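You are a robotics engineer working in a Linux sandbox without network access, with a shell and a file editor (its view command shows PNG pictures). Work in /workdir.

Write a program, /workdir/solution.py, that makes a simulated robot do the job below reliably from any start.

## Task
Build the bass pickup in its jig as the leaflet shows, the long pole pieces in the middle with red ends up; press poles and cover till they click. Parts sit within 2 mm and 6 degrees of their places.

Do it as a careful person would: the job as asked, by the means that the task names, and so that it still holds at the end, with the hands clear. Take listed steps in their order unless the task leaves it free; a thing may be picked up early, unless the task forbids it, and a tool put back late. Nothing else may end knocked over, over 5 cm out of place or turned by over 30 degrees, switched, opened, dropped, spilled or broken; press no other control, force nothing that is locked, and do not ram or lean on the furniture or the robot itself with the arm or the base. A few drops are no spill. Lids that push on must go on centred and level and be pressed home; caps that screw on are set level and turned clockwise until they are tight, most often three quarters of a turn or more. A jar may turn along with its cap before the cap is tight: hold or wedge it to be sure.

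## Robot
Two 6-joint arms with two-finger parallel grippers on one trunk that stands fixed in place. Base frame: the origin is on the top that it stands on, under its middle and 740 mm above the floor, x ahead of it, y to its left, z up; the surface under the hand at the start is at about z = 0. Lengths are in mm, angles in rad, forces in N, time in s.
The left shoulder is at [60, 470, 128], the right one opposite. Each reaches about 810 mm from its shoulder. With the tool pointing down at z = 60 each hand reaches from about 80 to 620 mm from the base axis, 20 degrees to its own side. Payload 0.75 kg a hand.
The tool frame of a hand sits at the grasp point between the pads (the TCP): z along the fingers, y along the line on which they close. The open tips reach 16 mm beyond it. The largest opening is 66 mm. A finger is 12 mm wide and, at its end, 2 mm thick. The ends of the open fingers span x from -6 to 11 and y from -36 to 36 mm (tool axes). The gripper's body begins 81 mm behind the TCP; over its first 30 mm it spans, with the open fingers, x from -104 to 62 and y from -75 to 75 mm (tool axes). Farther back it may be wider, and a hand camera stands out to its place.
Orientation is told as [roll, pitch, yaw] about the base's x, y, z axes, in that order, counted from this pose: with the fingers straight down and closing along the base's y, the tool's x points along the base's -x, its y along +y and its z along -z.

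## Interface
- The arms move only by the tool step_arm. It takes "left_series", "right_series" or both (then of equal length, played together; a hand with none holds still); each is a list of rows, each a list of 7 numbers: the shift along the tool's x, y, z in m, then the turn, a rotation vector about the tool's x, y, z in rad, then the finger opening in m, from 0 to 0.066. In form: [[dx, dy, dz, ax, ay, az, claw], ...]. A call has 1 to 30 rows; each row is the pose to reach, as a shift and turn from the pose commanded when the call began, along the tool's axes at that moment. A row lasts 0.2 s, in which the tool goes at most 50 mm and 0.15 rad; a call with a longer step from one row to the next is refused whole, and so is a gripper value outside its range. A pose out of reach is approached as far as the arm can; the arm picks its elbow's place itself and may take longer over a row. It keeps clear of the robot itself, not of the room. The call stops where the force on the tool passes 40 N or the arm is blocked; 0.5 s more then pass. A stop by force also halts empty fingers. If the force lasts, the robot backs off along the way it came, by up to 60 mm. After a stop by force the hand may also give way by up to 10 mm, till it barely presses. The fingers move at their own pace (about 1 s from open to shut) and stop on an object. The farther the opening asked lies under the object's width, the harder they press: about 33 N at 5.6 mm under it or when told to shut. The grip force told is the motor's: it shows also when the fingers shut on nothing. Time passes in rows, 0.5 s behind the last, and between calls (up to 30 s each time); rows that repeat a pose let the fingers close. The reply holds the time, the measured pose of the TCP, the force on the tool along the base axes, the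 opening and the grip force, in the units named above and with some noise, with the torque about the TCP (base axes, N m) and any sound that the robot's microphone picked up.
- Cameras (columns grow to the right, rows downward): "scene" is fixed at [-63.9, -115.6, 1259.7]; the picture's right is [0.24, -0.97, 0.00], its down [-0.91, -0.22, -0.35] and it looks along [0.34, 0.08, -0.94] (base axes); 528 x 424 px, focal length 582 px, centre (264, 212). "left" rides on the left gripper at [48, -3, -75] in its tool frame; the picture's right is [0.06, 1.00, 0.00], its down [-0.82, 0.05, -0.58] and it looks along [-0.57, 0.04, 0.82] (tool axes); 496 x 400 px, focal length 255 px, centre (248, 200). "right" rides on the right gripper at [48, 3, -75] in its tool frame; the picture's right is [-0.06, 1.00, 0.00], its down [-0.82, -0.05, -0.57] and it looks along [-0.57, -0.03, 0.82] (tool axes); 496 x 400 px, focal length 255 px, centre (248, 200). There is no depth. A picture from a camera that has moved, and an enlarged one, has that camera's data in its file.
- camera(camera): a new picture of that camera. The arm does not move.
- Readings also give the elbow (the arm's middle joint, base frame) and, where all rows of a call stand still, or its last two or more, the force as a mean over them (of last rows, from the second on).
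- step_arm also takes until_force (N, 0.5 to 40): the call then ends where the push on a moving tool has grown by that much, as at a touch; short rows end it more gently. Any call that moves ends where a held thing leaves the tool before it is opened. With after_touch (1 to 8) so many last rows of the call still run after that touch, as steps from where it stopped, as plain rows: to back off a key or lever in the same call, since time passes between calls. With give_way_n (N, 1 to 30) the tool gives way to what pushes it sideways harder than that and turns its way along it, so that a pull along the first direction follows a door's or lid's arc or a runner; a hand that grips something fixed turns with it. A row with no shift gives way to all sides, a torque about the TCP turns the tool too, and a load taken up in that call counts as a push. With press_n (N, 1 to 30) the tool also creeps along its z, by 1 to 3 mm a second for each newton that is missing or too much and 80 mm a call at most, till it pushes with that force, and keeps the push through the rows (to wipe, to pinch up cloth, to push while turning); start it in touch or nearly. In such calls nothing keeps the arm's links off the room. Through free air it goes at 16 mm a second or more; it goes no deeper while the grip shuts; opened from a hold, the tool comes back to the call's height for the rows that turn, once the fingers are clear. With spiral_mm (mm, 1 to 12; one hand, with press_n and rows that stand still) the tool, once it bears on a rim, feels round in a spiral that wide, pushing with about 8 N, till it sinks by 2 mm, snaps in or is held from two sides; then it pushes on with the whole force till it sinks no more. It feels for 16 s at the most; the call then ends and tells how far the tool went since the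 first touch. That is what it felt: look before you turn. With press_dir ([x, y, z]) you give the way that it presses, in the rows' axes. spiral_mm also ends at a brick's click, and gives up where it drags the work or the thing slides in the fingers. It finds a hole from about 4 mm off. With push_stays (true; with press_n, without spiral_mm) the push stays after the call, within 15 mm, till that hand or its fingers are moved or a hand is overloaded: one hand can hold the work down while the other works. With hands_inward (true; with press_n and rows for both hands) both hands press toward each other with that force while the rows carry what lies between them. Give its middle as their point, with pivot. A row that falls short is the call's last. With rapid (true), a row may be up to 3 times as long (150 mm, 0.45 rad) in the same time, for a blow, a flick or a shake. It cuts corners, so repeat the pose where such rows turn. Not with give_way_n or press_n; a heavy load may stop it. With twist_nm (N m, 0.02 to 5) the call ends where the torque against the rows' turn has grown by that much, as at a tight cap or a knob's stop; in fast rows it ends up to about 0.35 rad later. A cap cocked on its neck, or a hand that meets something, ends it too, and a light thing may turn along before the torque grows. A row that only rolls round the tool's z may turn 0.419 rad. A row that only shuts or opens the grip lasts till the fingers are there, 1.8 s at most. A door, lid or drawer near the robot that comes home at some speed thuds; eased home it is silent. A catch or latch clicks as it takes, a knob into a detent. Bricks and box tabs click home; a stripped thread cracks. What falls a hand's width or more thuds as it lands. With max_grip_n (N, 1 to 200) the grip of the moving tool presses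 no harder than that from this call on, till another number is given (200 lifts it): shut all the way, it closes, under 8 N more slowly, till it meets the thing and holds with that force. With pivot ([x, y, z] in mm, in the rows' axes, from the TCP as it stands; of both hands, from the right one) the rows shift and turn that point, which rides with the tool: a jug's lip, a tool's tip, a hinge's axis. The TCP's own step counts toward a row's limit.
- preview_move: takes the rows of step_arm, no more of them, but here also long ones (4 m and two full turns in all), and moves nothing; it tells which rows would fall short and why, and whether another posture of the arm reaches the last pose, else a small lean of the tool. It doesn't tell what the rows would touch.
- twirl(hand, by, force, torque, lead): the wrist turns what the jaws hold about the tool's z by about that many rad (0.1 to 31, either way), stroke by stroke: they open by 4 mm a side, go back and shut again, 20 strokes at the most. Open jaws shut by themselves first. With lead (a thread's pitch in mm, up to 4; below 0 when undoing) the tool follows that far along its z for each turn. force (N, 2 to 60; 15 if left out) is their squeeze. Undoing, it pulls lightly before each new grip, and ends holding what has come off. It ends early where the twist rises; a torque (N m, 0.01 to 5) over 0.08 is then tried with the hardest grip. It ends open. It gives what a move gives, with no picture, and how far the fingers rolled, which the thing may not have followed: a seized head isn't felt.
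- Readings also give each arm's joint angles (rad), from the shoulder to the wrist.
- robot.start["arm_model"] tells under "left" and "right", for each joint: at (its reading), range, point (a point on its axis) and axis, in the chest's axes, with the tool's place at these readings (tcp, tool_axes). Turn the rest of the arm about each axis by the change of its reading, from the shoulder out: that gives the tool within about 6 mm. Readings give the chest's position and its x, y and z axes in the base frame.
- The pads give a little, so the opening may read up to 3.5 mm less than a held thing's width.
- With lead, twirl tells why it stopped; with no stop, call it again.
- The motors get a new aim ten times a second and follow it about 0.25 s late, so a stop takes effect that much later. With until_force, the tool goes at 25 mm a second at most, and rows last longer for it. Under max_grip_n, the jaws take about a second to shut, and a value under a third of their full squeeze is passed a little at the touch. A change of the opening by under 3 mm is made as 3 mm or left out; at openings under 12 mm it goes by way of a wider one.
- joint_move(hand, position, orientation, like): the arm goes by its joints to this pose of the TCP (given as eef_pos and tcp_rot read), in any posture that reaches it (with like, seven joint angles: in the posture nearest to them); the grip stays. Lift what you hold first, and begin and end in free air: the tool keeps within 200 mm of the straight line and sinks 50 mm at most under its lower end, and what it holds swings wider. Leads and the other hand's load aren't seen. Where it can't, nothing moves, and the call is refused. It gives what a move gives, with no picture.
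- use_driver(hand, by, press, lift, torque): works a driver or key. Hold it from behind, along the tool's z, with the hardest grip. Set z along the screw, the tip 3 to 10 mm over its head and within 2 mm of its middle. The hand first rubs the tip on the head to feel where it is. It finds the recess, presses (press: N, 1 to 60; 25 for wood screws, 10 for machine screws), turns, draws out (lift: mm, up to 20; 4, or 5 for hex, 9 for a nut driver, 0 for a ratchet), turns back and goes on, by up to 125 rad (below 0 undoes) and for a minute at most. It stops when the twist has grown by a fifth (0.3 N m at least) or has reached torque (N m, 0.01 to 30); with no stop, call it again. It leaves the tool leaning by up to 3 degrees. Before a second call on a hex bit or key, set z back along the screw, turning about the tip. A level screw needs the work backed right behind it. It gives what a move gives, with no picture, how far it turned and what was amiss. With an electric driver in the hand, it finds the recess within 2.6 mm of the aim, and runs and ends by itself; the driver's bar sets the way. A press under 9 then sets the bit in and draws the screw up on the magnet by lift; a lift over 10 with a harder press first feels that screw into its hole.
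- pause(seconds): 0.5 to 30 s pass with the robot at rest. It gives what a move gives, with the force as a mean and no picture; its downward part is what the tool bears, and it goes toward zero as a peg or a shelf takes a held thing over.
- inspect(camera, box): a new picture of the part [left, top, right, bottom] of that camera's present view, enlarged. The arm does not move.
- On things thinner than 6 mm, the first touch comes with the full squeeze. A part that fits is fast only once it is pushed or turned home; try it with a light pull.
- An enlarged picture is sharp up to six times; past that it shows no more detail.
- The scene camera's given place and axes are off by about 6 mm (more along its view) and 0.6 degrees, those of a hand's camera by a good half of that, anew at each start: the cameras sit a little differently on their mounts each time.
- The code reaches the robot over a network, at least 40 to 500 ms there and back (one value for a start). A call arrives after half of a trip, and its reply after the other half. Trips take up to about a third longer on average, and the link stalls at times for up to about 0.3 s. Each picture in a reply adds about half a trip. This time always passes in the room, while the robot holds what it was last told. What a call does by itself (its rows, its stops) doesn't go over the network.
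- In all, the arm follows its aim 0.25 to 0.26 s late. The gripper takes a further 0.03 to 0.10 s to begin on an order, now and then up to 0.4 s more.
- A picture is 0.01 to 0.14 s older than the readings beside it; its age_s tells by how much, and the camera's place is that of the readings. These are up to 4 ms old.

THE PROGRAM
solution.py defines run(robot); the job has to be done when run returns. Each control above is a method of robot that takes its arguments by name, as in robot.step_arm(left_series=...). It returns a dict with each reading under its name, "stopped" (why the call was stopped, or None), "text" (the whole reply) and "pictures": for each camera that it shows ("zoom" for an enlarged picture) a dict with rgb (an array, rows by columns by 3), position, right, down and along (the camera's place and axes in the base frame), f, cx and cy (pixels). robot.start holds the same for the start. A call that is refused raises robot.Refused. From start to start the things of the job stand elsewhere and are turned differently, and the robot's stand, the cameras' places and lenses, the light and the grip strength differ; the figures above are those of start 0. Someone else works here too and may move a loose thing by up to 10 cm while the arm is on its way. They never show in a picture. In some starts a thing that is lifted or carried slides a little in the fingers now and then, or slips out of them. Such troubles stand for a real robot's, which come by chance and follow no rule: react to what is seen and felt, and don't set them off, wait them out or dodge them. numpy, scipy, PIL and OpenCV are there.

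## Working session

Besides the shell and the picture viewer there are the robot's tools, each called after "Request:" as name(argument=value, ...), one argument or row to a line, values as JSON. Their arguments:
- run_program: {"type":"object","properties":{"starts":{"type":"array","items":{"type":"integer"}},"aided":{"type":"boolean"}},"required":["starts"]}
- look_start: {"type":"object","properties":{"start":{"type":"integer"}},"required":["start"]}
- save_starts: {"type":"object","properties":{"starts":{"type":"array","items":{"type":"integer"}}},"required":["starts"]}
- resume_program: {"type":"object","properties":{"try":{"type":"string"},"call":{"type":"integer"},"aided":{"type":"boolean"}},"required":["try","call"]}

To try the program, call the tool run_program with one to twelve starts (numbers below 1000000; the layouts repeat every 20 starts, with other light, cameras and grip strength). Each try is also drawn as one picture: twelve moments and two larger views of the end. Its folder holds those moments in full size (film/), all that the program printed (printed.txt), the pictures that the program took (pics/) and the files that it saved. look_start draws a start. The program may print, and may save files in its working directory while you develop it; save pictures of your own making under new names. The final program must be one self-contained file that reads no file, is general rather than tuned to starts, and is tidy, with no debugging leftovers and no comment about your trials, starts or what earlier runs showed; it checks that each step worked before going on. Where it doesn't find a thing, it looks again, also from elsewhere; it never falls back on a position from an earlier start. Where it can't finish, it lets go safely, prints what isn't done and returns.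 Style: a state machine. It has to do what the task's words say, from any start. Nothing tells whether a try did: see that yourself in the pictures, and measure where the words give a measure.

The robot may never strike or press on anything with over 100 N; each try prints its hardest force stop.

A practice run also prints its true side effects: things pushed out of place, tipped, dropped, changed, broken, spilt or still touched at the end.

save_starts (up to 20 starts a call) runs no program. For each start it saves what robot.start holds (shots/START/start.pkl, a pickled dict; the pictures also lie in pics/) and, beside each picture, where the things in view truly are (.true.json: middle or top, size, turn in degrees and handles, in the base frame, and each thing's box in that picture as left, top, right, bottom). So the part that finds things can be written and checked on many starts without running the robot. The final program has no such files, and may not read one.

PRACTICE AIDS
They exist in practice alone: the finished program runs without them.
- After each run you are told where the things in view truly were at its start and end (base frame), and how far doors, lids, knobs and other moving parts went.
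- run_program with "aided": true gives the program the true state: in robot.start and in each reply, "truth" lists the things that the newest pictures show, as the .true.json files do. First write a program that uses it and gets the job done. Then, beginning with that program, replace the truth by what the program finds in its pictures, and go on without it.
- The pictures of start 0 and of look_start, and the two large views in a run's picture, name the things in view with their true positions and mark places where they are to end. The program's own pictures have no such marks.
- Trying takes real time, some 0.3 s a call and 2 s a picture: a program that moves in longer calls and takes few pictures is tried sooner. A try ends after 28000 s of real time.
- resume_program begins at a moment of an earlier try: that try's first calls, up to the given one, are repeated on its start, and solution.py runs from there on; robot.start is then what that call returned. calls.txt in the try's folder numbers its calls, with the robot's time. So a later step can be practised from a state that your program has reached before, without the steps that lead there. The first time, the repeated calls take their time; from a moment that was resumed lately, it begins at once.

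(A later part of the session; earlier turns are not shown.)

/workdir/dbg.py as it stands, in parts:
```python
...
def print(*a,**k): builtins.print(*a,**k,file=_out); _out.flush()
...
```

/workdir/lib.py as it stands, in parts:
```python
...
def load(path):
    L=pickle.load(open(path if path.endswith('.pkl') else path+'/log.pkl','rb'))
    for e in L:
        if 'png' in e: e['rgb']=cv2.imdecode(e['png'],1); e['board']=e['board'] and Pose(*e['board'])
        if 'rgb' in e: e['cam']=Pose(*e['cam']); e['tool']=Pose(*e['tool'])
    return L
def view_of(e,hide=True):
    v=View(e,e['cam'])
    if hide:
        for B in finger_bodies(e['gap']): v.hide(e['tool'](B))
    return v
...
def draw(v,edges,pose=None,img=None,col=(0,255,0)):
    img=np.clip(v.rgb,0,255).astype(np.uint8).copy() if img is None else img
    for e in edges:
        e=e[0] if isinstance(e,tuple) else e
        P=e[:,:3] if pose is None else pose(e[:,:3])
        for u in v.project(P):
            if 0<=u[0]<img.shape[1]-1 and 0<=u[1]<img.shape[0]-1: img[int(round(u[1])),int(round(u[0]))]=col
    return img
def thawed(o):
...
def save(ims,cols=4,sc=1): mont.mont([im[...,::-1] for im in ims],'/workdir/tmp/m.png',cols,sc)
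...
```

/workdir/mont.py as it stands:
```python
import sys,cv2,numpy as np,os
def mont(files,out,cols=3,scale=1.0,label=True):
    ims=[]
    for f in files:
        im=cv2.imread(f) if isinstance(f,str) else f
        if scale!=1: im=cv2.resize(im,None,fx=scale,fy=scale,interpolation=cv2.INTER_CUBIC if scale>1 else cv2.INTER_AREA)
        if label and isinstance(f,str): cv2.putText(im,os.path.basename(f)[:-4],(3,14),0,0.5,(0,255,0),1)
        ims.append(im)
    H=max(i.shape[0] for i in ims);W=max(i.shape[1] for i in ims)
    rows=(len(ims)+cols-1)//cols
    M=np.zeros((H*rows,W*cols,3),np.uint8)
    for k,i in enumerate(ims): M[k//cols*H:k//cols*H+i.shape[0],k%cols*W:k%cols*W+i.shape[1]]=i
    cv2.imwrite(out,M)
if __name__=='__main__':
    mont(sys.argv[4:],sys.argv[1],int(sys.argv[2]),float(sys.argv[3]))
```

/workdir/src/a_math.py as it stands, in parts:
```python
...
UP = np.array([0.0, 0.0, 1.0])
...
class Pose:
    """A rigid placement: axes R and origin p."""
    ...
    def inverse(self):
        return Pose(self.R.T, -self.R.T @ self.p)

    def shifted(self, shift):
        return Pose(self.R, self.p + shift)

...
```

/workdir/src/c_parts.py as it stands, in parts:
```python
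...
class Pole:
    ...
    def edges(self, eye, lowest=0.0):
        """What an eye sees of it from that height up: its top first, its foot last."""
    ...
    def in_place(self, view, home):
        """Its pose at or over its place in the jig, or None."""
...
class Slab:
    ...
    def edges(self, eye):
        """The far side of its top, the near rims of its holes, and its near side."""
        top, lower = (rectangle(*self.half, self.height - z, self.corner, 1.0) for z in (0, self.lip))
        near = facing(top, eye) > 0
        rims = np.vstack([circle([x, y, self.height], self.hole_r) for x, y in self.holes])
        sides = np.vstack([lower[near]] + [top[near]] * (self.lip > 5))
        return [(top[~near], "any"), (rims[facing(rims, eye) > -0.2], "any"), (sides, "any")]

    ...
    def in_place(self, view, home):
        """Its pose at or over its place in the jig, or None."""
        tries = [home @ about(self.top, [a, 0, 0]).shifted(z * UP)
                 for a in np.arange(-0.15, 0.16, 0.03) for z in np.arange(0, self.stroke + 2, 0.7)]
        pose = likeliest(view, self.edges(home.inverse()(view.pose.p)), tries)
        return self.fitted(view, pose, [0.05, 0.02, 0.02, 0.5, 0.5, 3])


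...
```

```bash
cd /workdir && cat src/e_job.py; cat dbg.py dbgrun.py dbgslab.py build.sh lib.py ov.py sm.py
```

```text
class Trouble(Exception):
    """A step can't be done."""


def lean_of(held):
    """The lean of the tool at which a held thing stands upright."""
    return float(np.arctan2(-held.R[0, 2], -held.R[2, 2]))


def beside(block, points):
    """How far points of the board's frame are from a block, seen from above (inside: under 0)."""
    return np.max(np.abs(np.asarray(points)[..., :2] - block[0]) - block[1], -1)


def ground(point):
    """The height of what lies under a point of the board's frame."""
    return next((block[2] for block in BLOCKS if beside(block, point) < 0), 0.0)


def tool_at(axes, tip):
    return Pose(axes, tip - axes @ TIP)


class Job:
    """The assembly as a state machine: each state is a method that gives the next one."""

    def __init__(self, robot):
        self.left, self.right = Hand(robot, "left"), Hand(robot, "right")
        self.hand = self.left
        self.board = self.lean = None
        self.built = []
        self.tries = {}
        self.part = self.place = None
        self.found = self.hold = self.held = None
        self.clicks = 0

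    # Shared steps

    def attempt(self, what, limit):
        key = (what, len(self.built))
        self.tries[key] = self.tries.get(key, 0) + 1
        if self.tries[key] > limit:
            raise Trouble(f"too many tries to {what}")
        return self.tries[key] - 1

    def park(self, hand):
        side = np.sign(hand.shoulder[1])
        hand.go(Pose(tool_axes(-side * 0.3), [290, side * 330, 240]))

    def use(self, hand):
        """Makes this the hand at work and takes the other out of its way."""
        if hand is not self.hand:
            self.rise(self.hand, 150)
            self.park(self.hand)
        self.hand = hand
        return hand

    def rise(self, hand, z):
        if hand.pose.p[2] < z - 15:
            hand.go(hand.pose.shifted((z - hand.pose.p[2] + 8) * UP))

    def landmarks(self, eye):
        """The edges that the baseplate shows to an eye, if that is near and high enough."""
        filled = [place[:2] for _, place in self.built]
        edges = plate_edges(eye, [hole for hole in HOLES if hole not in filled])
        clear = eye[2] - PLATE_Z > 0.5 * np.hypot(*eye[:2])
        return edges if clear else [(edge[:0], colour) for edge, colour in edges]

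    def screen(self, view, hand, placed=False):
        """Marks what is hidden by the parts in the jig and in the hand."""
        for part, place in self.built + [(self.part, self.place)] * placed:
            view.hide(self.board(part.body + place))
        if self.held is not None and hand is self.hand:
            view.hide((hand.pose @ self.held)(self.part.body))

    def lock(self, hand, point=None, zoom=1.0, placed=False):
        """Looks, and corrects the hand's pose by the baseplate and the mat.  Gives the view or None."""
        view = hand.look(point, zoom)
        self.screen(view, hand, placed)
        pose = track_board(view, self.board, self.landmarks)
        if pose is None:
            return None
        old = hand.pose
        hand.correct(self.board @ pose.inverse() @ hand.pose)
        view.pose = hand.pose @ hand.mount
        if np.linalg.norm(hand.pose.p - old.p) > 3: print(' fix', hand.side, hand.pose.p - old.p, note())
        return view

    def sight_board(self, hand, around):
        """Seeks the baseplate from several places.  Gives the board's pose as the hand has it."""
        for aside in ([0, 0, 0], [-70, 70, 0], [-70, -70, 0], [50, -90, 0], [50, 90, 0]):
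            if hand.face(around + aside, 270):
                view = hand.look()
                self.screen(view, hand)
                pose = find_board(view, around, self.landmarks)
                if pose is not None:
                    return pose
        raise Trouble("the baseplate isn't in sight")

    def settle_in(self, hand, around):
        """Ties a hand and its camera to the board; the first hand sets the board's frame."""
        self.use(hand)
        side = np.sign(hand.shoulder[1])
        for aside in ([-30, 120, 0], [40, 170, 0], [-80, 200, 0]):
            hand.face(around + np.multiply(aside, [1, side, 1]), 220, lean=0.0)
            if hand.find_own_camera():
                break
        else:
            raise Trouble(f"the {hand.side} camera doesn't show its fingers")
        pose = self.sight_board(hand, around)
        if self.board is None:
            arm = turn(pose.yaw * UP) @ pose.inverse()(hand.pose.p)
            self.board = level(pose.yaw, (hand.pose.p - arm) * [1, 1, 0])
        hand.correct(self.board @ pose.inverse() @ hand.pose)
        for spot, distance in (([0, 0], 190), ([-50, 50], 200), ([0, 90], 200), ([60, 110], 200)):
            hand.face(self.board([spot[0], side * spot[1], MAT_Z]), distance)
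            self.lock(hand)

    def inward(self, hand):
        """The yaw at which a hand works over the jig: across it from its own side."""
        return self.board.yaw - np.sign(hand.shoulder[1]) * np.pi / 2

    def room(self, tool, opening):
        """How much room the open fingers and the palm have at a pose."""
        tool = self.board.inverse() @ tool
        outer, corner, _, far, root = FINGER
        tips = [tip + s * (back - tip) for s in (0, 0.5, 1)
                for tip, back in ((corner, outer), (far + [0, 1.6, 0], root + [0, 6, 0]))]
        fingers = tool(np.vstack([(tips + np.array([0, opening / 2, 0])) * [1, s, 1] for s in (1, -1)]))
        gaps = [np.maximum(beside(block, fingers), 2 * (fingers[:, 2] - block[2])) for block in BLOCKS[:3]]
        palm = tool(PALM)
        return min(np.min(gaps), np.min(LEAFLET[0] + LEAFLET[1] * palm[:, 2] - palm[:, 0]) / 3)

    def way_home(self, hand, held, aside=0.0):
        """The way on which a held part comes down to where it first meets its place."""
        lean = lean_of(held)
        axes = tool_axes(self.inward(hand), lean)
        if isinstance(self.part, Slab):
            reverse = (axes @ held.R)[:, 0] @ self.board.R[:, 0] < 0
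            axes = turn((self.board.yaw + np.pi * reverse) * UP) @ held.R.T
        elif self.lean - 0.16 < lean < self.lean - 0.05:
            axes = tool_axes(self.inward(hand), self.lean - 0.05)
        mouth = self.board(self.place + self.part.stroke * UP + aside)
        return Way(hand, Pose(axes, mouth - axes @ held.p), held.p)

    def fits_home(self, hand, held):
        """Whether the part can be put in its place as it is held."""
        tip, lean = held.inverse()(TIP), lean_of(held)
        if isinstance(self.part, Pole):
            sound = tip[2] > 9.0 and tip[2] < self.part.height - 2 and np.hypot(*tip[:2]) < 6
        else:
            sound = tip[2] > 2.5 and tip[2] < self.part.height and abs(tip[1]) < 36
        return sound and -0.3 < lean < 0.8 and hand.reaches(self.way_home(hand, held).goal, 65)

    def holds(self):
        """Whether the fingers still have the part.  If so, it is sighted in them."""
        hand, part = self.hand, self.part
        if abs(hand.gap + 1.2 - part.width) > 2.8:
            return False
        for zoom in (part.zoom, part.zoom * 0.8 + 0.5):
            start = hand.pose @ self.held
            view = hand.look(start(part.top / 2), zoom)
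            pose = part.in_hand(view, hand.pose @ self.held, hand.pose.R[:, 1])
            if pose is not None:
                held = hand.pose.inverse() @ pose
                if np.linalg.norm(held.p - self.held.p) > 0.7: print('  slid', held.p - self.held.p, round(np.degrees(lean_of(held) - lean_of(self.held)), 1), note())
                self.held = held
                return True
        return False

    def release(self, clearance):
        self.held = None
        self.hand.grip(min(self.part.width + 2 * clearance, OPEN))
        self.hand.lift(45, straight=6)

    def sight_placed(self):
        """How high the part stands over its place, or None where it isn't there."""
        hand, part, home = self.hand, self.part, self.board @ Pose(p=self.place)
        pose = part.in_place(hand.look(home(part.top), part.zoom), home)
        if pose is None:
            return None
        off = home.inverse()(pose(part.top)) - part.top
        print(' placed', off, 'tilt %.1f' % np.degrees(pose.tilt), note())
        self.found = pose
        return off[2] if np.hypot(*off[:2]) < 2 else None

    # States

    def locate(self):
        self.settle_in(self.right, np.array([340.0, -50.0, PLATE_Z]))
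        self.settle_in(self.left, self.board(PLATE_Z * UP))
        far = [self.board([*hole, 60]) for hole in HOLES]
        for self.lean in np.arange(0.3, 0.9, 0.02):
            axes = tool_axes(self.inward(self.left), self.lean - 0.05)
            if all(self.left.reaches(Pose(axes, p)) for p in far):
                return self.next_part
        raise Trouble("the baseplate is out of reach")

    def next_part(self):
        if len(self.built) == len(PLAN):
            return None
        self.part, self.place = PLAN[len(self.built)]
        print('PART', len(self.built), self.part.name, note())
        return self.find

    def find(self):
        self.attempt(f"find a {self.part.name}", 8)
        self.left.opening = self.right.opening = OPEN
        self.rise(self.hand, 110)
        return self.find_pole if isinstance(self.part, Pole) else self.find_slab

    def find_pole(self):
        hand, part = self.use(self.left), self.part
        for spot in ([30, 180], [0, 215], [80, 150]):
            hand.face(self.board([*spot, MAT_Z]), 240, self.inward(hand) + 0.4)
            view = self.lock(hand) or hand.look()
            things = []
            for pixel, red, area in small_things(view, 30):
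                top = view.on_plane(pixel, MAT_Z + part.height - 1)
                if beside(JIG, self.board.inverse()(top)) > 0 and (red > 0.8) == part.red:
                    things.append((np.linalg.norm(top - self.board([*spot, 0])) + abs(area - 80), top))
            for _, top in sorted(things, key=lambda thing: thing[0])[:8]:
                self.found = part.standing(hand.look(top, 6), top - (part.height - 1) * UP, 3.5)
                if self.found is not None:
                    return self.choose_hold
        raise Trouble(f"no {part.name} is in sight")

    def find_slab(self):
        hand, part = self.use(self.right), self.part
        for spot in sorted(SURVEY, key=lambda spot: (spot[0] > 0) == (part is COVER)):
            hand.face(self.board([*spot, MAT_Z]), 330, self.board.yaw)
            view = self.lock(hand) or hand.look()
            for guess in part.sightings(view, MAT_Z + part.height, 3):
                if beside(JIG, self.board.inverse()(guess.p)) > -10:
                    self.found = part.near(hand.look(guess(part.top), 3.2), guess)
                    if self.found is not None and -12 < self.found.p[2] < 40 and self.found.tilt < 0.6:
                        return self.choose_hold
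        raise Trouble(f"no {part.name} is in sight")

    def holds_to_try(self):
        """Poses of the tool in the found part's frame, each with its cost."""
        part = self.part
        if isinstance(part, Pole):
            axes = tool_axes(self.inward(self.left), self.lean)
            return [(0.0, tool_at(axes, POLE_GRIP * UP))]
        return [(10 * lean + abs(along) / 8, tool_at(tool_axes(yaw, lean), part.top + [0, along, -part.bite]))
                for yaw in (np.pi / 2, -np.pi / 2) for lean in (0.0, 0.15, 0.3, self.lean)
                for along in (0.0, 19.0, -19.0)]

    def choose_hold(self):
        opening, choices = self.part.width + 2 * self.part.clearance, []
        for cost, hold in self.holds_to_try():
            tool = self.found @ hold
            cramped = 3 * max(4 - self.room(tool, opening), 0)
            for hand in (self.left, self.right):
                twisted = abs(hand.swing(tool) - heading(hand.outward(tool.p)))
                choices.append((cost + cramped + twisted / 2, hand, hold))
        for cost, hand, hold in sorted(choices, key=lambda choice: choice[0]):
            if hand.reaches(self.found @ hold) and self.fits_home(hand, hold.inverse()):
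                print(' hold', hand.side, 'cost %.1f' % cost, 'lean %.2f' % lean_of(hold.inverse()), hold(TIP), 'at', self.board.inverse()(self.found.p), 'tilt %.1f' % np.degrees(self.found.tilt))
                self.use(hand)
                self.hold = hold
                return self.take
        raise Trouble(f"the {self.part.name} is out of reach")

    def way_to(self, pose):
        if isinstance(self.part, Pole):
            return Way(self.hand, pose @ self.hold, TIP)
        return Way(self.hand, pose @ self.hold, TIP, pose.R[:, 2], self.part.bite)

    def take(self):
        self.attempt(f"take a {self.part.name}", 12)
        hand, part = self.hand, self.part
        hand.opening = min(part.width + 2 * part.clearance, OPEN)
        hand.hover(self.way_to(self.found), 32)
        pose = part.near(hand.look(self.found(0.8 * part.top), part.zoom), self.found)
        if pose is None:
            return self.find
        self.found, way = pose, self.way_to(pose)
        if np.linalg.norm(hand.miss(way)[0]) > 6 or hand.askew(way) > 0.08:
            print('  again', hand.miss(way), hand.askew(way))
            return self.take
        if not hand.lower(way, 0.3, 3.5) and hand.miss(way)[1] > 2:
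            hand.lift(50)
            return self.find
        print(' grasp', hand.miss(way)[0], '%.1f' % hand.miss(way)[1], note())
        hand.grip(0.0)
        self.held = Pose(self.hold.R.T, hand.pose.inverse()(pose.p) * [1, 0, 1])
        hand.lift(58, straight=11)
        return self.carry if self.holds() else self.let_go

    def carry(self):
        self.attempt(f"carry a {self.part.name}", 20)
        hand = self.hand
        if not self.fits_home(hand, self.held):
            return self.let_go
        hand.hover(self.way_home(hand, self.held), 27 if isinstance(self.part, Pole) else 22)
        locked = self.lock(hand)
        if not self.holds():
            return self.let_go
        way = self.way_home(hand, self.held)
        print(' hover', hand.miss(way)[0], '%.1f askew %.3f' % (hand.miss(way)[1], hand.askew(way)), note())
        near = np.linalg.norm(hand.miss(way)[0]) < 4.5 and hand.miss(way)[1] > 16 and hand.askew(way) < 0.05
        return self.insert if locked and near else self.carry

    def insert(self):
        hand, part = self.hand, self.part
        missed = self.attempt(f"put a {part.name} in", 12)
        hand.lower(self.way_home(hand, self.held), 15 if isinstance(part, Pole) else 11)
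        self.lock(hand, self.board([*self.place[:2], PLATE_Z]), 2 if isinstance(part, Pole) else 1)
        if not self.holds():
            return self.let_go
        way = self.way_home(hand, self.held, np.array(AIMS[missed % len(AIMS)]) - 0.3 * hand.outward(self.board.p))
        hand.lower(way, 2.5)
        aside = hand.miss(way)[0]
        print(' aim', aside[:2], '%.1f askew %.3f' % (hand.miss(way)[1], hand.askew(way)), end=' ')
        self.clicks = hand.clicks
        if np.linalg.norm(aside) < 1.5 and self.feel_in(way, 13.0):
            self.release(2.6 if part is COIL else 5.0)
            return self.check
        print(' MISS', note())
        hand.lift(28, straight=max(-hand.miss(way)[1], 0))
        return self.carry if self.holds() else self.let_go

    def bear_down(self, way, limit):
        """Presses in steps till a click is heard or the force reaches a limit."""
        hand, posture = self.hand, self.hand.q.copy()
        for _ in range(24):
            aside, above = hand.miss(way)
            print('%.1f/%.0f(%.1f,%.1f)' % (-above, hand.force[2], *aside[:2]), end=' ')
            if hand.clicks > self.clicks or hand.force[2] > limit or np.linalg.norm(aside) > 3.5 or above < -4:
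                break
            if not hand.push(way.point, posture, 3.0):
                break
        print('CLICK' if hand.clicks > self.clicks else 'silent', hand.miss(way)[0][:2], hand.force, note())

    def feel_in(self, way, firm):
        """Lowers the held part into its place.  Tells whether it is far enough in to be let go."""
        hand, part = self.hand, self.part
        global TRACE; TRACE = True
        hand.lower(way, -part.entry[1], 1.5, firm)
        TRACE = False
        depth = -hand.miss(way)[1]
        print('IN %.1f' % depth, hand.miss(way)[0][:2], hand.force, 'CLICK' * (hand.clicks > self.clicks), note())
        if depth < part.entry[0] or isinstance(part, Slab):
            return depth >= part.entry[0]
        start = hand.pose @ self.held
        pose = part.in_hand(hand.look(start(part.top), part.zoom), start, hand.pose.R[:, 1], 10.0)
        print('  top', pose and (pose(part.top) - self.board(self.place + part.top), round(np.degrees(pose.tilt), 1)))
        return pose is None or pose(part.top)[2] < FLOOR_Z + part.height + 3.6

    def check(self):
        hand, part = self.hand, self.part
        self.lock(hand, placed=True)
        rise = self.sight_placed()
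        if rise is None:
            raise Trouble("not there")
        clicked = hand.clicks > self.clicks
        if rise < 1.5 and (clicked or part is COIL):
            self.built.append((part, self.place))
            return self.next_part
        return self.press

    def press(self):
        hand, part = self.hand, self.part
        self.attempt(f"press a {part.name} home", 4)
        axes = tool_axes(self.inward(hand), self.lean if hand is self.left else 0.0)
        hand.opening = {COIL: 14.0, COVER: 44.0}.get(part, 0.0)
        point = FINGER[2] * [1, 0, 1] if hand is self.left else TIP
        spot = self.board(self.place + part.top)
        way = Way(hand, Pose(axes, spot - axes @ point), point)
        hand.hover(way, 22)
        self.lock(hand, placed=True)
        hand.lower(way, 2.0, 2.5)
        eased = hand.command
        self.bear_down(way, 12 if part is COIL else 33)
        hand.travel(eased, step=12)
        hand.lift(45)
        return self.check

    def let_go(self):
        raise Trouble("the part is lost")
import pickle, builtins, os, time as _time
LOG=[]; STATES=[]; CALLS=[0]; TAG=['']; JOB=[]
np.set_printoptions(precision=2,suppress=True,linewidth=190,legacy='1.25')
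_out=open('dbg.txt','w')
def print(*a,**k): builtins.print(*a,**k,file=_out); _out.flush()
_look=Hand.look
def _l(self,point=None,zoom=1.0):
    v=_look(self,point,zoom); keep(v,self.side,self.pose,self.gap,self.reply['time']); return v
def keep(v,side,pose,gap,t):
    ok,j=cv2.imencode('.png',v.rgb.astype(np.uint8))
    LOG.append(dict(tag=TAG[0],side=side,png=j,f=v.f,cx=v.centre[0]+.5,cy=v.centre[1]+.5,cam=(v.pose.R,v.pose.p),tool=(pose.R,pose.p),gap=gap,t=t,job=freeze({k:x for k,x in vars(JOB[0]).items() if k not in('left','right','tries','hand')}) if JOB else None,board=None if not JOB or JOB[0].board is None else (JOB[0].board.R,JOB[0].board.p)))
Hand.look=_l
def tag(t): TAG[0]=t
def note(): return '#%d t%d'%(len(LOG),LOG[-1]['t'] if LOG else 0)
def dump(): pickle.dump(LOG,open('log.pkl','wb')); pickle.dump(STATES,open('states.pkl','wb'))
class Counted:
    def __init__(s,r): s._r=r; s.start=r.start; s.Refused=r.Refused
    def __getattr__(s,n):
        f=getattr(s._r,n)
        def g(**k):
            CALLS[0]+=1
            return f(**k)
        return g
def freeze(o,top=False):
    if isinstance(o,Counted): return '__robot__'
    if isinstance(o,(Pole,Slab)): return '__part__'+{LONG:'LONG',SHORT:'SHORT',COIL:'COIL',COVER:'COVER'}[o]
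    if isinstance(o,Hand) and not top: return '__hand__'+o.side
    if isinstance(o,dict): return {k:(freeze(v,k in('left','right')) if k not in('pictures','rgb') else None) for k,v in o.items()}
    if isinstance(o,list): return [freeze(v) for v in o]
    if isinstance(o,tuple): return tuple(freeze(v) for v in o)
    if type(o).__name__=='method': return '__method__'+o.__name__
    if hasattr(o,'__dict__') and type(o).__name__ in globals(): return {'__cls__':type(o).__name__,**freeze(vars(o))}
    return o
def thaw(o,robot):
    if isinstance(o,str) and o=='__robot__': return robot
    if isinstance(o,str) and o.startswith('__part__'): return globals()[o[8:]]
    if isinstance(o,dict):
        d={k:thaw(v,robot) for k,v in o.items() if k!='__cls__'}
        if '__cls__' in o:
            x=object.__new__(globals()[o['__cls__']]); vars(x).update(d); return x
        return d
    if isinstance(o,list): return [thaw(v,robot) for v in o]
    if isinstance(o,tuple): return tuple(thaw(v,robot) for v in o)
    return o
def begin(robot):
    robot=Counted(robot)
    if robot.start['time']>0.5:
        name,calls,t,frozen=pickle.load(open('/workdir/resume.pkl','rb')); job=thaw(frozen,robot); CALLS[0]=calls
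        for k,v in vars(job).items():
            if isinstance(v,str) and v.startswith('__hand__'): setattr(job,k,getattr(job,v[8:]))
            if isinstance(v,str) and v.startswith('__method__'): setattr(job,k,getattr(job,v[10:]))
        for h in (job.left,job.right): h.lens['rgb']=np.zeros((400,496,3),np.uint8)
        print('resumed',name,calls,t,robot.start['time'])
    else: job,name=Job(robot),'locate'
    job.robot=robot; JOB.append(job); return job,getattr(job,name)
def drive(job,state,until=lambda s:False):
    while state:
        tag(state.__name__); STATES.append((state.__name__,CALLS[0],max(job.left.reply['time'],job.right.reply['time']),freeze(job)))
        if until(state): return state
        state=state()
def guarded(f):
    try: f()
    except Trouble as t: print('TROUBLE',t,TAG,note())
    except Exception:
        import traceback; print(traceback.format_exc()); builtins.print('CRASH')
    finally: dump()
MOVES=[]
_play=Hand.play
def _p(self,path,**o):
    r=_play(self,path,**o)
    MOVES.append(dict(tag=TAG[0],side=self.side,t=self.reply['time'],n=len(path),c=self.chain.inverse(self.command,self.q)[0],q=self.q.copy(),cmd=self.command.p.copy(),read=self.reading.p.copy(),pose=(self.pose.R,self.pose.p),f=self.force.copy(),m=np.array(self.reply[self.side+'_wrist_torque']),gap=self.gap,call=CALLS[0],pics=len(LOG)))
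    return r
Hand.play=_p
_dump=dump
def dump(): _dump(); pickle.dump(MOVES,open('moves.pkl','wb'))
def run(robot):
    job,state=begin(robot)
    guarded(lambda: drive(job,state))
    for h in (job.left,job.right): job.rise(h,150); job.park(h)
del PLAN[:8]
#!/bin/bash
# build.sh [experiment files]: solution.py = src parts + given files
cd /workdir
python3 - "$@" <<'P'
import glob,sys
fs=sorted(glob.glob('src/[a-y]_*.py'))+sys.argv[1:]
open('solution.py','w').write('\n\n'.join(open(f).read().rstrip('\n')+'\n' for f in fs))
compile(open('solution.py').read(),'s','exec')
P
import glob,pickle
for _f in sorted(glob.glob('/workdir/src/[a-y]_*.py')): exec(compile(open(_f).read(),_f,'exec'))
np.set_printoptions(precision=2,suppress=True,linewidth=170)
def load(path):
    L=pickle.load(open(path if path.endswith('.pkl') else path+'/log.pkl','rb'))
    for e in L:
        if 'png' in e: e['rgb']=cv2.imdecode(e['png'],1); e['board']=e['board'] and Pose(*e['board'])
        if 'rgb' in e: e['cam']=Pose(*e['cam']); e['tool']=Pose(*e['tool'])
    return L
def view_of(e,hide=True):
    v=View(e,e['cam'])
    if hide:
        for B in finger_bodies(e['gap']): v.hide(e['tool'](B))
    return v
import mont
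def draw(v,edges,pose=None,img=None,col=(0,255,0)):
    img=np.clip(v.rgb,0,255).astype(np.uint8).copy() if img is None else img
    for e in edges:
        e=e[0] if isinstance(e,tuple) else e
        P=e[:,:3] if pose is None else pose(e[:,:3])
        for u in v.project(P):
            if 0<=u[0]<img.shape[1]-1 and 0<=u[1]<img.shape[0]-1: img[int(round(u[1])),int(round(u[0]))]=col
    return img
def thawed(o):
    if isinstance(o,str) and o.startswith('__part__'): return globals()[o[8:]]
    if isinstance(o,dict):
        d={k:thawed(v) for k,v in o.items() if k!='__cls__'}
        if '__cls__' in o:
            x=object.__new__(globals()[o['__cls__']]); vars(x).update(d); return x
        return d
    if isinstance(o,(list,tuple)): return type(o)(thawed(v) for v in o)
    return o
def save(ims,cols=4,sc=1): mont.mont([im[...,::-1] for im in ims],'/workdir/tmp/m.png',cols,sc)
note=lambda:''
# ov.py RUN idx... : pictures with overlays of the held part (as known after the picture) and the plate
from lib import *
import sys
L=load(sys.argv[1]); ims=[]
for i in map(int,sys.argv[2].split(',')):
    e=L[i]; v=view_of(e); j=thawed(L[min(i+1,len(L)-1)]['job']); j0=thawed(e['job']); img=None
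    part=j0['part']; held=j['held'] if j['held'] is not None else j0['held']
    if held is not None:
        P=e['tool']@held; img=draw(v,part.edges(P.inverse()(v.pose.p)),P)
    if e['board']: img=draw(v,plate_edges(e['board'].inverse()(v.pose.p)),e['board'],img,(255,0,255))
    cv2.putText(img,'%d %s'%(i,e['tag']),(3,16),0,.6,(0,255,0),1); ims.append(img)
save(ims,int(sys.argv[3]) if len(sys.argv)>3 else 3,float(sys.argv[4]) if len(sys.argv)>4 else 1)
# sm.py RUN : short summary of the dbg.txt of each start of a run
import sys,glob,re
for d in sorted(glob.glob('runs/%s_start*'%sys.argv[1]),key=lambda d:int(d.split('start')[1])):
    T=open(d+'/dbg.txt').read(); parts=T.split('PART ')[1:]; out=[]
    for p in parts:
        s=''
        s+='m'*p.count('MISS')+'a'*p.count('again')+'n'*p.count('no fix')+'t'*p.count('tally')+'S'*sum(1 for m in re.finditer(r'slid \[(.*?)\] (\S+)',p) if max(abs(float(x)) for x in m[1].split())>1.5)+'A'*p.count('ADRIFT')+'Q'*p.count('silent')+'L'*p.count('LOST')+'D'*p.count('SETDOWN')
        c=re.findall(r'CLICK \[.*?\] \[(.*?)\]',p)
        out.append(p.split()[0]+s+(':%.0f'%float(c[-1].split()[2]) if c else ':c' if 'CLICK' in p else ''))
    end=[l for l in T.split('\n') if l.startswith(('TROUBLE','Trace','DONE'))]
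    print(d.split('_')[1],' '.join(out),end,re.findall(r' t(\d+)',T)[-1:] )
```

```bash
cd /workdir && python3 sm.py 029; ls shots/0; cat shots/0/pics/*scene*.true.json | head -c 3000
```

```text
start0 0:17 1:3 2:6 3tt ["TROUBLE not there ['check'] #65 t345"] ['345']
start1 0tt:8 1:8 2:6 3:8 4t:9 5t:13 6ttttt:13 7ttttt:4 8 9 10S ["TROUBLE not there ['check'] #165 t857"] ['857']
start2 0mttt:7 1ttt:5 2mtt:14 3nn:9 4ttt:4 5nnttt:c 6nnnntt:c 7nntttt:c 8 9n ["TROUBLE too many tries to find a coil ['find'] #163 t836"] ['836']
start4 0:10 1S:5 2S:10 3t:9 4:7 5:9 6tttttt:10 7tttt:7 8m 9t ["TROUBLE not there ['check'] #157 t1029"] ['1029']
start5 0t:11 1:15 2t:12 3a:6 4mS:5 5mS:8 6nnnnnnnnnnnnQQQQ ["TROUBLE too many tries to press a short pole home ['press'] #134 t1047"] ['1047']
start6 0:7 1:9 2:10 3:10 4ttt:8 5:10 6tt:9 7nntt:14 8 9 10S ["TROUBLE not there ['check'] #159 t964"] ['964']
start7 0m:14 1:16 2:7 3:7 4:c 5m:5 6mmmmmttttSS:10 7ttt:11 8nnttttt 9t ["TROUBLE not there ['check'] #186 t1001"] ['1001']
start8 0:10 1:4 2:13 3:9 4nn:15 5ttt:c 6tt:c 7attttt:c 8nn 9n 10 ["TROUBLE not there ['check'] #152 t1000"] ['1000']
start9 0:12 1t:7 2:7 3:12 4mS ["TROUBLE the part is lost ['let_go'] #77 t572"] ['572']
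start14 0:10 1mt:7 2:7 3:9 4:10 5tt:c 6mtttttttt:8 7tttt:c 8 ["TROUBLE the coil is out of reach ['choose_hold'] #130 t738"] ['738']
pics
start.pkl
{"time_s": 0.0, "things": [{"name": "pickup coil", "centre": [393.0, -140.0, 18.0], "size": [85.0, 24.0, 12.0], "yaw": -3.0, "tilt": 0, "foot_top_z": [12.0, 24.0], "box": [308, 220, 324, 247]}, {"name": "pickup coil", "centre": [486.0, -223.0, 18.0], "size": [85.0, 24.0, 12.0], "yaw": -98.0, "tilt": 0, "foot_top_z": [12.0, 24.0], "box": [342, 188, 380, 210]}, {"name": "short pole piece", "centre": [380.0, 165.0, 23.0], "size": [10.0, 10.0, 22.0], "yaw": -90.0, "tilt": 0, "foot_top_z": [12.0, 34.0]}, {"name": "long pole piece", "centre": [425.0, 165.0, 25.0], "size": [10.0, 10.0, 26.0], "yaw": -90.0, "tilt": 0, "foot_top_z": [12.0, 38.0]}, {"name": "long pole piece", "centre": [335.0, 165.0, 25.0], "size": [10.0, 10.0, 26.0], "yaw": -90.0, "tilt": 0, "foot_top_z": [12.0, 38.0]}, {"name": "short pole piece", "centre": [380.0, 81.0, 23.0], "size": [10.0, 10.0, 22.0], "yaw": -90.0, "tilt": 0, "foot_top_z": [12.0, 34.0]}, {"name": "short pole piece", "centre": [425.0, 81.0, 23.0], "size": [10.0, 10.0, 22.0], "yaw": -90.0, "tilt": 0, "foot_top_z": [12.0, 34.0]}, {"name": "long pole piece", "centre": [380.0, 123.0, 25.0], "size": [10.0, 10.0, 26.0], "yaw": -90.0, "tilt": 0, "foot_top_z": [12.0, 38.0]}, {"name": "long pole piece", "centre": [425.0, 123.0, 25.0], "size": [10.0, 10.0, 26.0], "yaw": -90.0, "tilt": 0, "foot_top_z": [12.0, 38.0]}, {"name": "short pole piece", "centre": [335.0, 123.0, 23.0], "size": [10.0, 10.0, 22.0], "yaw": -90.0, "tilt": 0, "foot_top_z": [12.0, 34.0]}, {"name": "pickup cover", "centre": [211.0, -132.0, 18.0], "size": [96.0, 56.0, 19.0], "yaw": -89.0, "tilt": 17, "foot_top_z": [0.0, 35.0], "box": [271, 288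, 321, 324]}, {"name": "pickup baseplate", "centre": [345.0, -50.0, 29.0], "size": [116.0, 56.0, 7.0], "yaw": -90.0, "tilt": 0, "foot_top_z": [26.0, 33.0], "box": [247, 221, 300, 254]}, {"name": "pickup project board", "centre": [365.0, -50.0, 16.0], "size": [520.0, 280.0, 32.0], "yaw": -90.0, "tilt": 0, "foot_top_z": [0.0, 32.0], "box": [146, 153, 399, 320]}, {"name": "pickup leaflet", "centre": [636.0, -56.0, 133.0], "size": [420.0, 193.0, 265.0], "yaw": -88.0, "tilt": 0, "foot_top_z": [0.0, 265.0], "box": [210, 27, 419, 182]}, {"name": "tour t-shirt", "centre": [364.0, 436.0, 35.0], "corners": [[461.0, 433.0, 31.0], [347.0, 559.0, 5.0], [249.0, 466.0, 3.0], [415.0, 350.0, 59.0]], "top_z": 103.0, "own_corners": [[388.0, 376.0, 1.0], [341.0, 427.0, 1.0], [375.0, 542.0, 1.0], [403.0, 460.0, 1.0]], "lies_open": 0.17, "neck": [386.0, 452.0, 77.0], "box": [30, 143, 109, 229]}]}
```

View /workdir/start0/pics/000_scene.png

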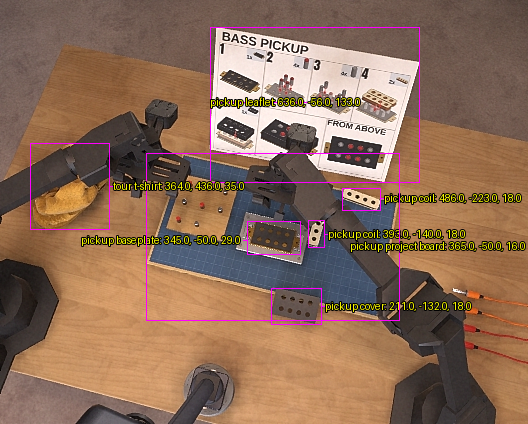

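```bash
cd /workdir && cat > t10.py <<'E'
from lib import *
ims=[]
SHOW=True
for run,i in (('029_start1',164),('029_start6',158),('029_start8',151),('029_start4',156),('029_start7',185)):
    L=load('runs/'+run); e=L[i]; v=view_of(e); j=thawed(e['job']); part=j['part']; home=e['board']@Pose(p=j['place'])
    p=part.in_place(v,home)
    print(run,part.name,p and home.inverse()(p.p))
    P=home.shifted(UP*0)
    img=draw(v,part.edges(P.inverse()(v.pose.p)),P); ims.append(img)
save(ims,3,1)
E
python3 t10.py
```

```text
029_start1 cover None
029_start6 cover None
029_start8 cover None
  slab tally [[128, 160], [18, 53], [0, 0]] 
029_start4 coil None
  slab tally [[120, 163], [26, 54], [0, 13]] 
029_start7 coil None
```

View /workdir/tmp/m.png

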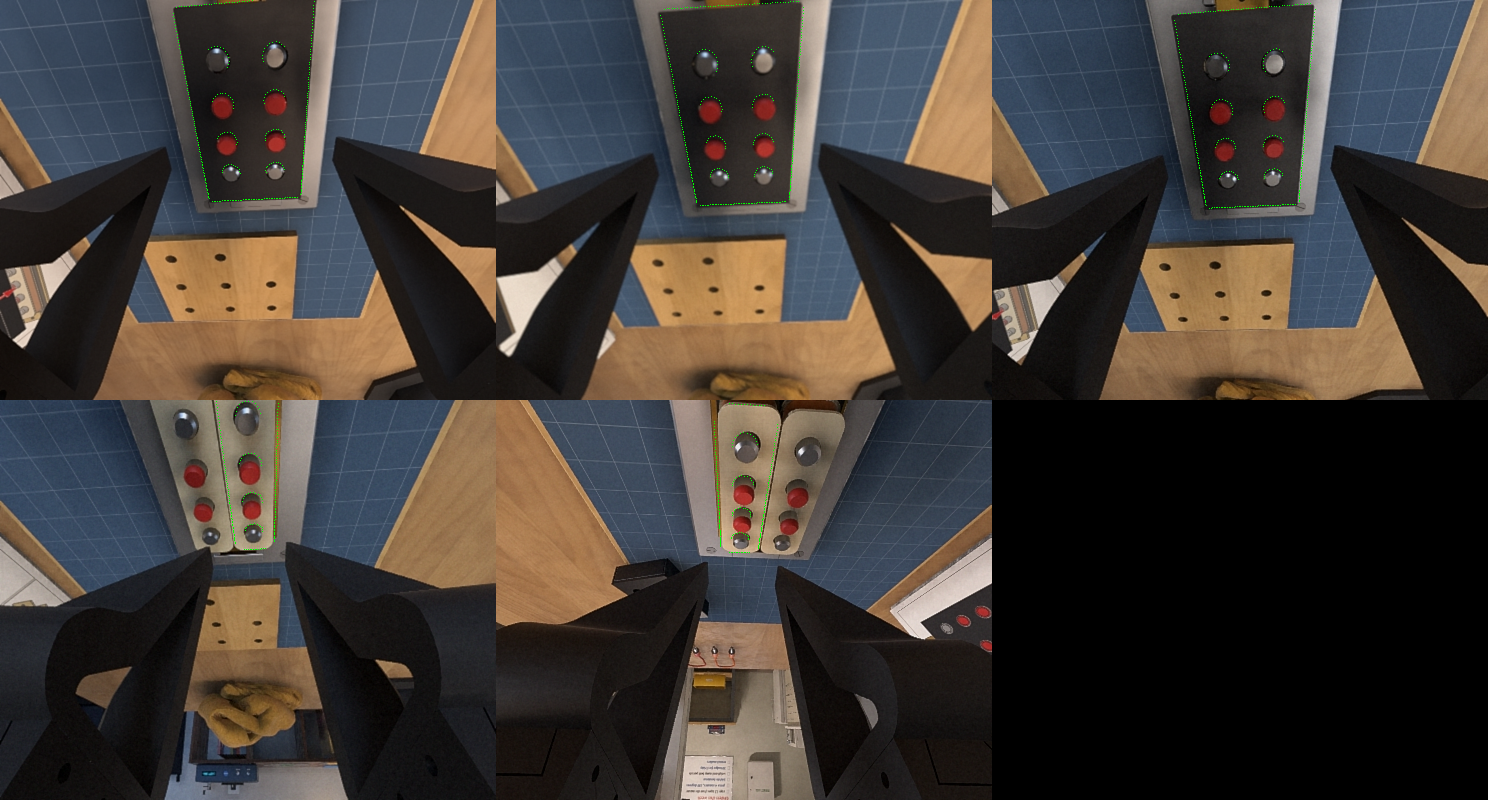

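```bash
cd /workdir && awk '/PART 3/,0' runs/029_start0/dbg.txt | cut -c1-260; echo; awk '/PART 4/,0' runs/029_start9/dbg.txt | cut -c1-260; echo; awk '/PART 6/,0' runs/029_start5/dbg.txt | cut -c1-260 | head -30; python3 ov.py runs/029_start0 59,60,61,62,63,64 3 1
```

```text
PART 3 long pole #54 t272
 hold left cost 8.7 lean 0.50 [ 0.   0.  13.5] at [ 79.94 214.81  12.  ] tilt 0.1
 grasp [-0.1   0.27  0.  ] -0.5 #57 t287
 hover [-2.22 -1.88  0.  ] 28.1 askew 0.019 #60 t311
 aim [ 0.32 -0.76] 2.4 askew 0.005 1.0/2 1.0/0 0.8/1 1.0/1 0.5/2 0.3/4 0.8/4 1.0/8 0.9/7 1.0/8 1.5/9 2.2/10 2.3/10 2.3/9 2.2/13 2.2/14 IN 2.2 [-0.18  0.52] [ 3.7 -4.8 13.6]  #62 t314
  top (array([-0.64,  2.09,  3.32]), 9.7)
  standing tally [[18, 20], [2, 16], [0, 24], [1, 22], [0, 0]] #65 t345
  standing tally [[2, 20], [1, 16], [0, 24], [4, 22], [0, 0]] #65 t345
TROUBLE not there ['check'] #65 t345

PART 4 short pole #68 t476
 hold left cost 8.9 lean 0.52 [ 0.   0.  13.5] at [ 35.3  214.81  12.03] tilt 0.0
 grasp [-0.5  0.2  0. ] 0.1 #71 t496
 fix left [-2.86 -1.11  0.52] #73 t523
 hover [-0.69 -2.39  0.  ] 26.8 askew 0.029 #74 t523
 aim [0.45 0.26] 2.3 askew 0.010 -1.6/1 -1.4/-0 -0.5/2 -0.6/-1 -0.5/2 -0.5/3 -0.5/3 -0.6/2 -0.6/4 -0.5/5 -0.5/8 -0.5/6 -0.5/7 -0.6/8 -0.5/5 -0.6/9 -0.5/10 -0.4/12 -0.5/11 0.3/12 1.2/12 1.2/9 1.1/10 1.1/12 1.3/12 IN 1.3 [1.4  0.64] [-4.2  8.2 11.6]  #76 t533
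 MISS #76 t533
  slid [-3.03 -0.14  0.66] -9.5 #77 t572
TROUBLE the part is lost ['let_go'] #77 t572

PART 6 short pole #111 t810
 hold left cost 3.4 lean 0.30 [ 0.   0.  13.5] at [ 35.67 130.97  12.05] tilt 0.0
 grasp [1.32 0.69 0.  ] -0.0 #114 t830
  slid [ 0.89 -0.15  0.1 ] 1.4 #115 t854
 hover [-1.85 -0.74  0.  ] 29.2 askew 0.015 #117 t864
 aim [ 0.43 -0.23] 2.8 askew 0.016 -0.7/6 0.0/8 0.6/9 0.8/11 0.9/12 3.5/11 IN 3.5 [ 0.69 -0.19] [ 3.8 -2.  10.7]  #119 t872
  top (array([0.6 , 0.64, 0.67]), 1.4)
 placed [0.12 0.26 1.05] tilt 0.5 #122 t898
-2.4/4(1.4,0.4) 0.3/12(1.1,0.8) 0.4/8(1.1,0.8) 0.4/7(1.0,1.0) 0.5/10(0.9,1.1) 0.5/12(1.0,1.0) 0.6/14(1.1,1.0) 0.7/22(1.1,0.9) 0.8/27(1.2,0.9) 0.8/30(1.3,0.9) 0.8/33(1.4,0.9) 0.8/36(1.5,1.0) silent [1.54 0.95] [ 2.7 -1.8 36. ] #123 t908
 no fix [[33, 80], [13, 15], [117, 124], [100, 107]] #124 t935
 no fix [[33, 80], [12, 15], [119, 126], [100, 107]] #124 t935
 placed [0.27 0.24 1.61] tilt 0.1 #125 t935
-2.3/4(0.2,0.2) 0.7/13(-0.2,0.8) 0.7/8(-0.3,0.8) 0.7/8(-0.3,1.0) 0.8/13(-0.3,1.0) 0.8/12(-0.3,1.0) 0.9/13(-0.3,1.0) 1.0/23(-0.2,0.9) 1.0/24(-0.1,0.9) 1.1/28(-0.1,0.8) 1.1/28(0.0,0.8) 1.2/30(0.0,0.8) 1.2/36(0.1,0.8) silent [0.12 0.79] [ 0.4  1.  35.8] #126 t944
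 no fix [[31, 79], [13, 16], [116, 122], [99, 103]] #127 t973
 no fix [[31, 79], [13, 16], [116, 122], [99, 104]] #127 t973
 placed [ 0.26 -0.05  1.42] tilt 0.3 #128 t973
 no fix [[26, 71], [11, 14], [102, 110], [97, 103]] #129 t981
 no fix [[26, 71], [11, 14], [103, 110], [97, 103]] #129 t981
-1.7/1(-0.4,0.2) 0.4/11(-0.4,0.2) 0.5/12(-0.4,0.2) 0.7/6(-1.2,0.7) 0.8/15(-1.0,0.6) 0.8/17(-1.1,0.6) 0.9/18(-1.1,0.6) 1.0/18(-1.1,0.6) 0.9/19(-1.1,0.6) 0.9/19(-1.0,0.6) 1.0/26(-1.1,0.7) 1.1/27(-1.0,0.7) 1.2/30(-1.0,0.6) 1.1/35(-0.8,0.8) silent [-0.82  0.77] [-
 no fix [[31, 81], [14, 16], [114, 124], [101, 105]] #130 t1011
 no fix [[31, 81], [13, 16], [115, 125], [102, 105]] #130 t1011
 placed [ 0.29 -0.4   1.44] tilt 0.4 #131 t1011
 no fix [[25, 71], [12, 14], [101, 111], [92, 104]] #132 t1020
 no fix [[27, 71], [12, 14], [98, 109], [94, 105]] #132 t1020
-1.5/2(-0.2,0.2) 0.3/12(-0.8,0.4) 0.5/7(-0.9,0.5) 0.3/6(-1.0,0.5) 0.5/10(-0.9,0.6) 0.6/11(-1.0,0.6) 0.7/18(-0.9,0.5) 0.7/25(-0.9,0.4) 0.8/27(-0.8,0.4) 0.8/28(-0.7,0.4) 0.9/36(-0.6,0.4) silent [-0.58  0.36] [ 2.2 -3.5 35.7] #132 t1020
 no fix [[28, 79], [12, 15], [112, 125], [100, 107]] #133 t1047
 no fix [[28, 79], [12, 15], [111, 124], [99, 105]] #133 t1047
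 placed [ 0.48 -0.21  1.09] tilt 0.3 #134 t1047
TROUBLE too many tries to press a short pole home ['press'] #134 t1047
```

View /workdir/tmp/m.png

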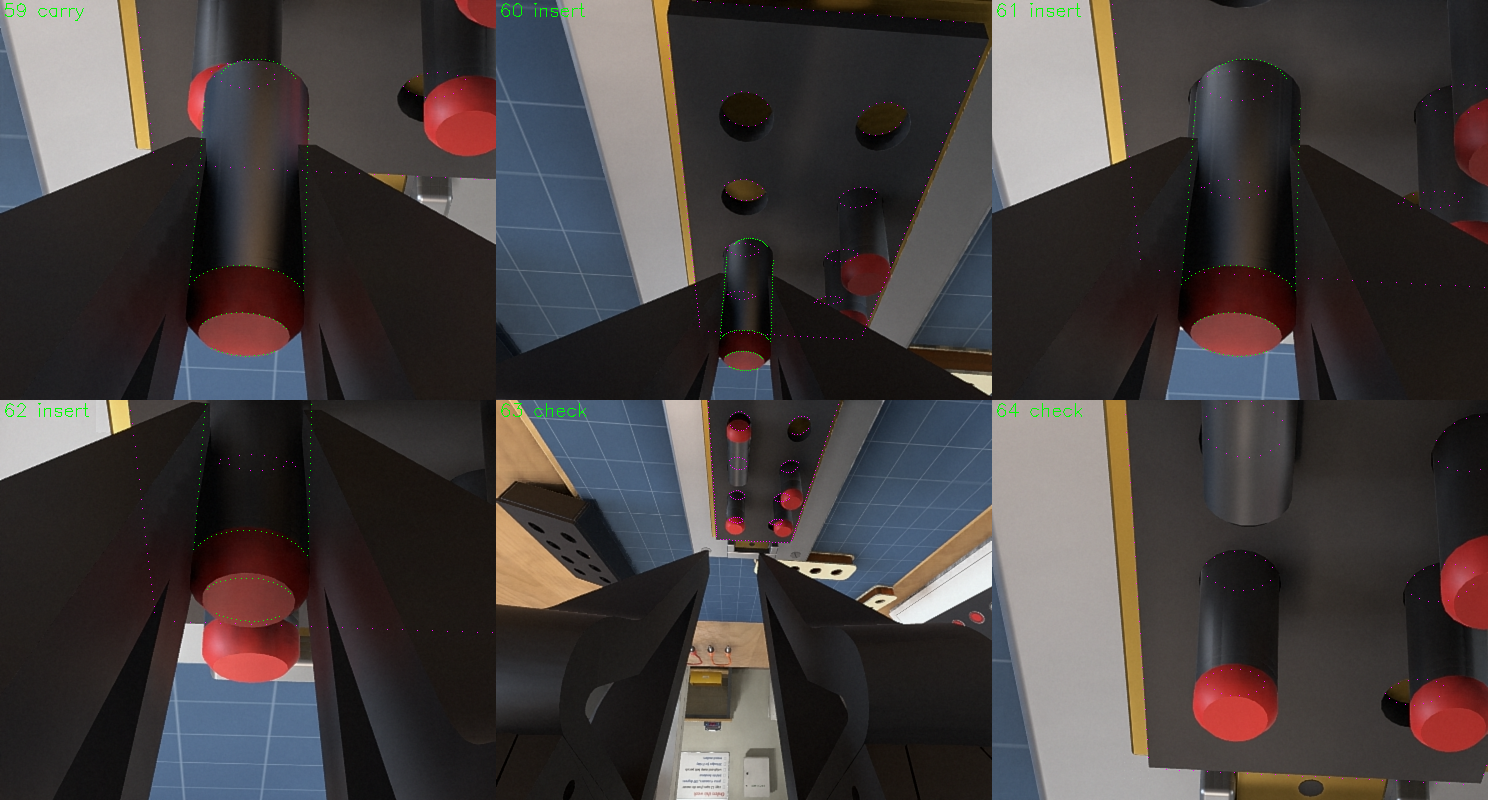

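```bash
cd /workdir && ls runs/029_start5; head -5 runs/029_start5/calls.txt | cut -c1-300; grep -ic "snap\|heard" runs/029_start5/calls.txt; cat runs/029_start5/printed.txt | head -30 | cut -c1-300; awk '$2>860 && $2<905' runs/029_start5/calls.txt | cut -c1-140 | head -60
```

```text
calls.txt
dbg.txt
film
film.png
log.pkl
moves.pkl
pics
printed.txt
solution.py
states.pkl
1 1.4 s step_arm
2 4.1 s step_arm
3 4.5 s inspect
4 7.3 s step_arm
5 7.8 s camera
0
735 861.1 s step_arm
736 862.3 s step_arm
737 863.5 s step_arm
738 864.6 s step_arm
739 865.1 s camera
740 865.8 s inspect
741 867.2 s step_arm
742 868.3 s step_arm
743 869.5 s step_arm
744 870.6 s step_arm
745 871.8 s step_arm
746 872.9 s step_arm
747 873.4 s inspect
748 874.0 s inspect
749 875.5 s step_arm
750 876.7 s step_arm
751 877.9 s step_arm
752 879.1 s step_arm
753 880.3 s step_arm
754 881.5 s step_arm
755 882.7 s step_arm
756 883.9 s step_arm
757 885.0 s step_arm
758 886.2 s step_arm
759 887.4 s step_arm
760 887.8 s inspect
761 889.6 s step_arm
762 890.8 s step_arm
763 891.9 s step_arm
764 893.1 s step_arm
765 894.2 s step_arm
766 895.5 s step_arm
767 896.6 s step_arm
768 898.2 s step_arm
769 898.6 s camera
770 899.3 s inspect
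771 901.2 s step_arm
772 902.3 s step_arm
773 903.5 s step_arm
774 904.6 s step_arm
```

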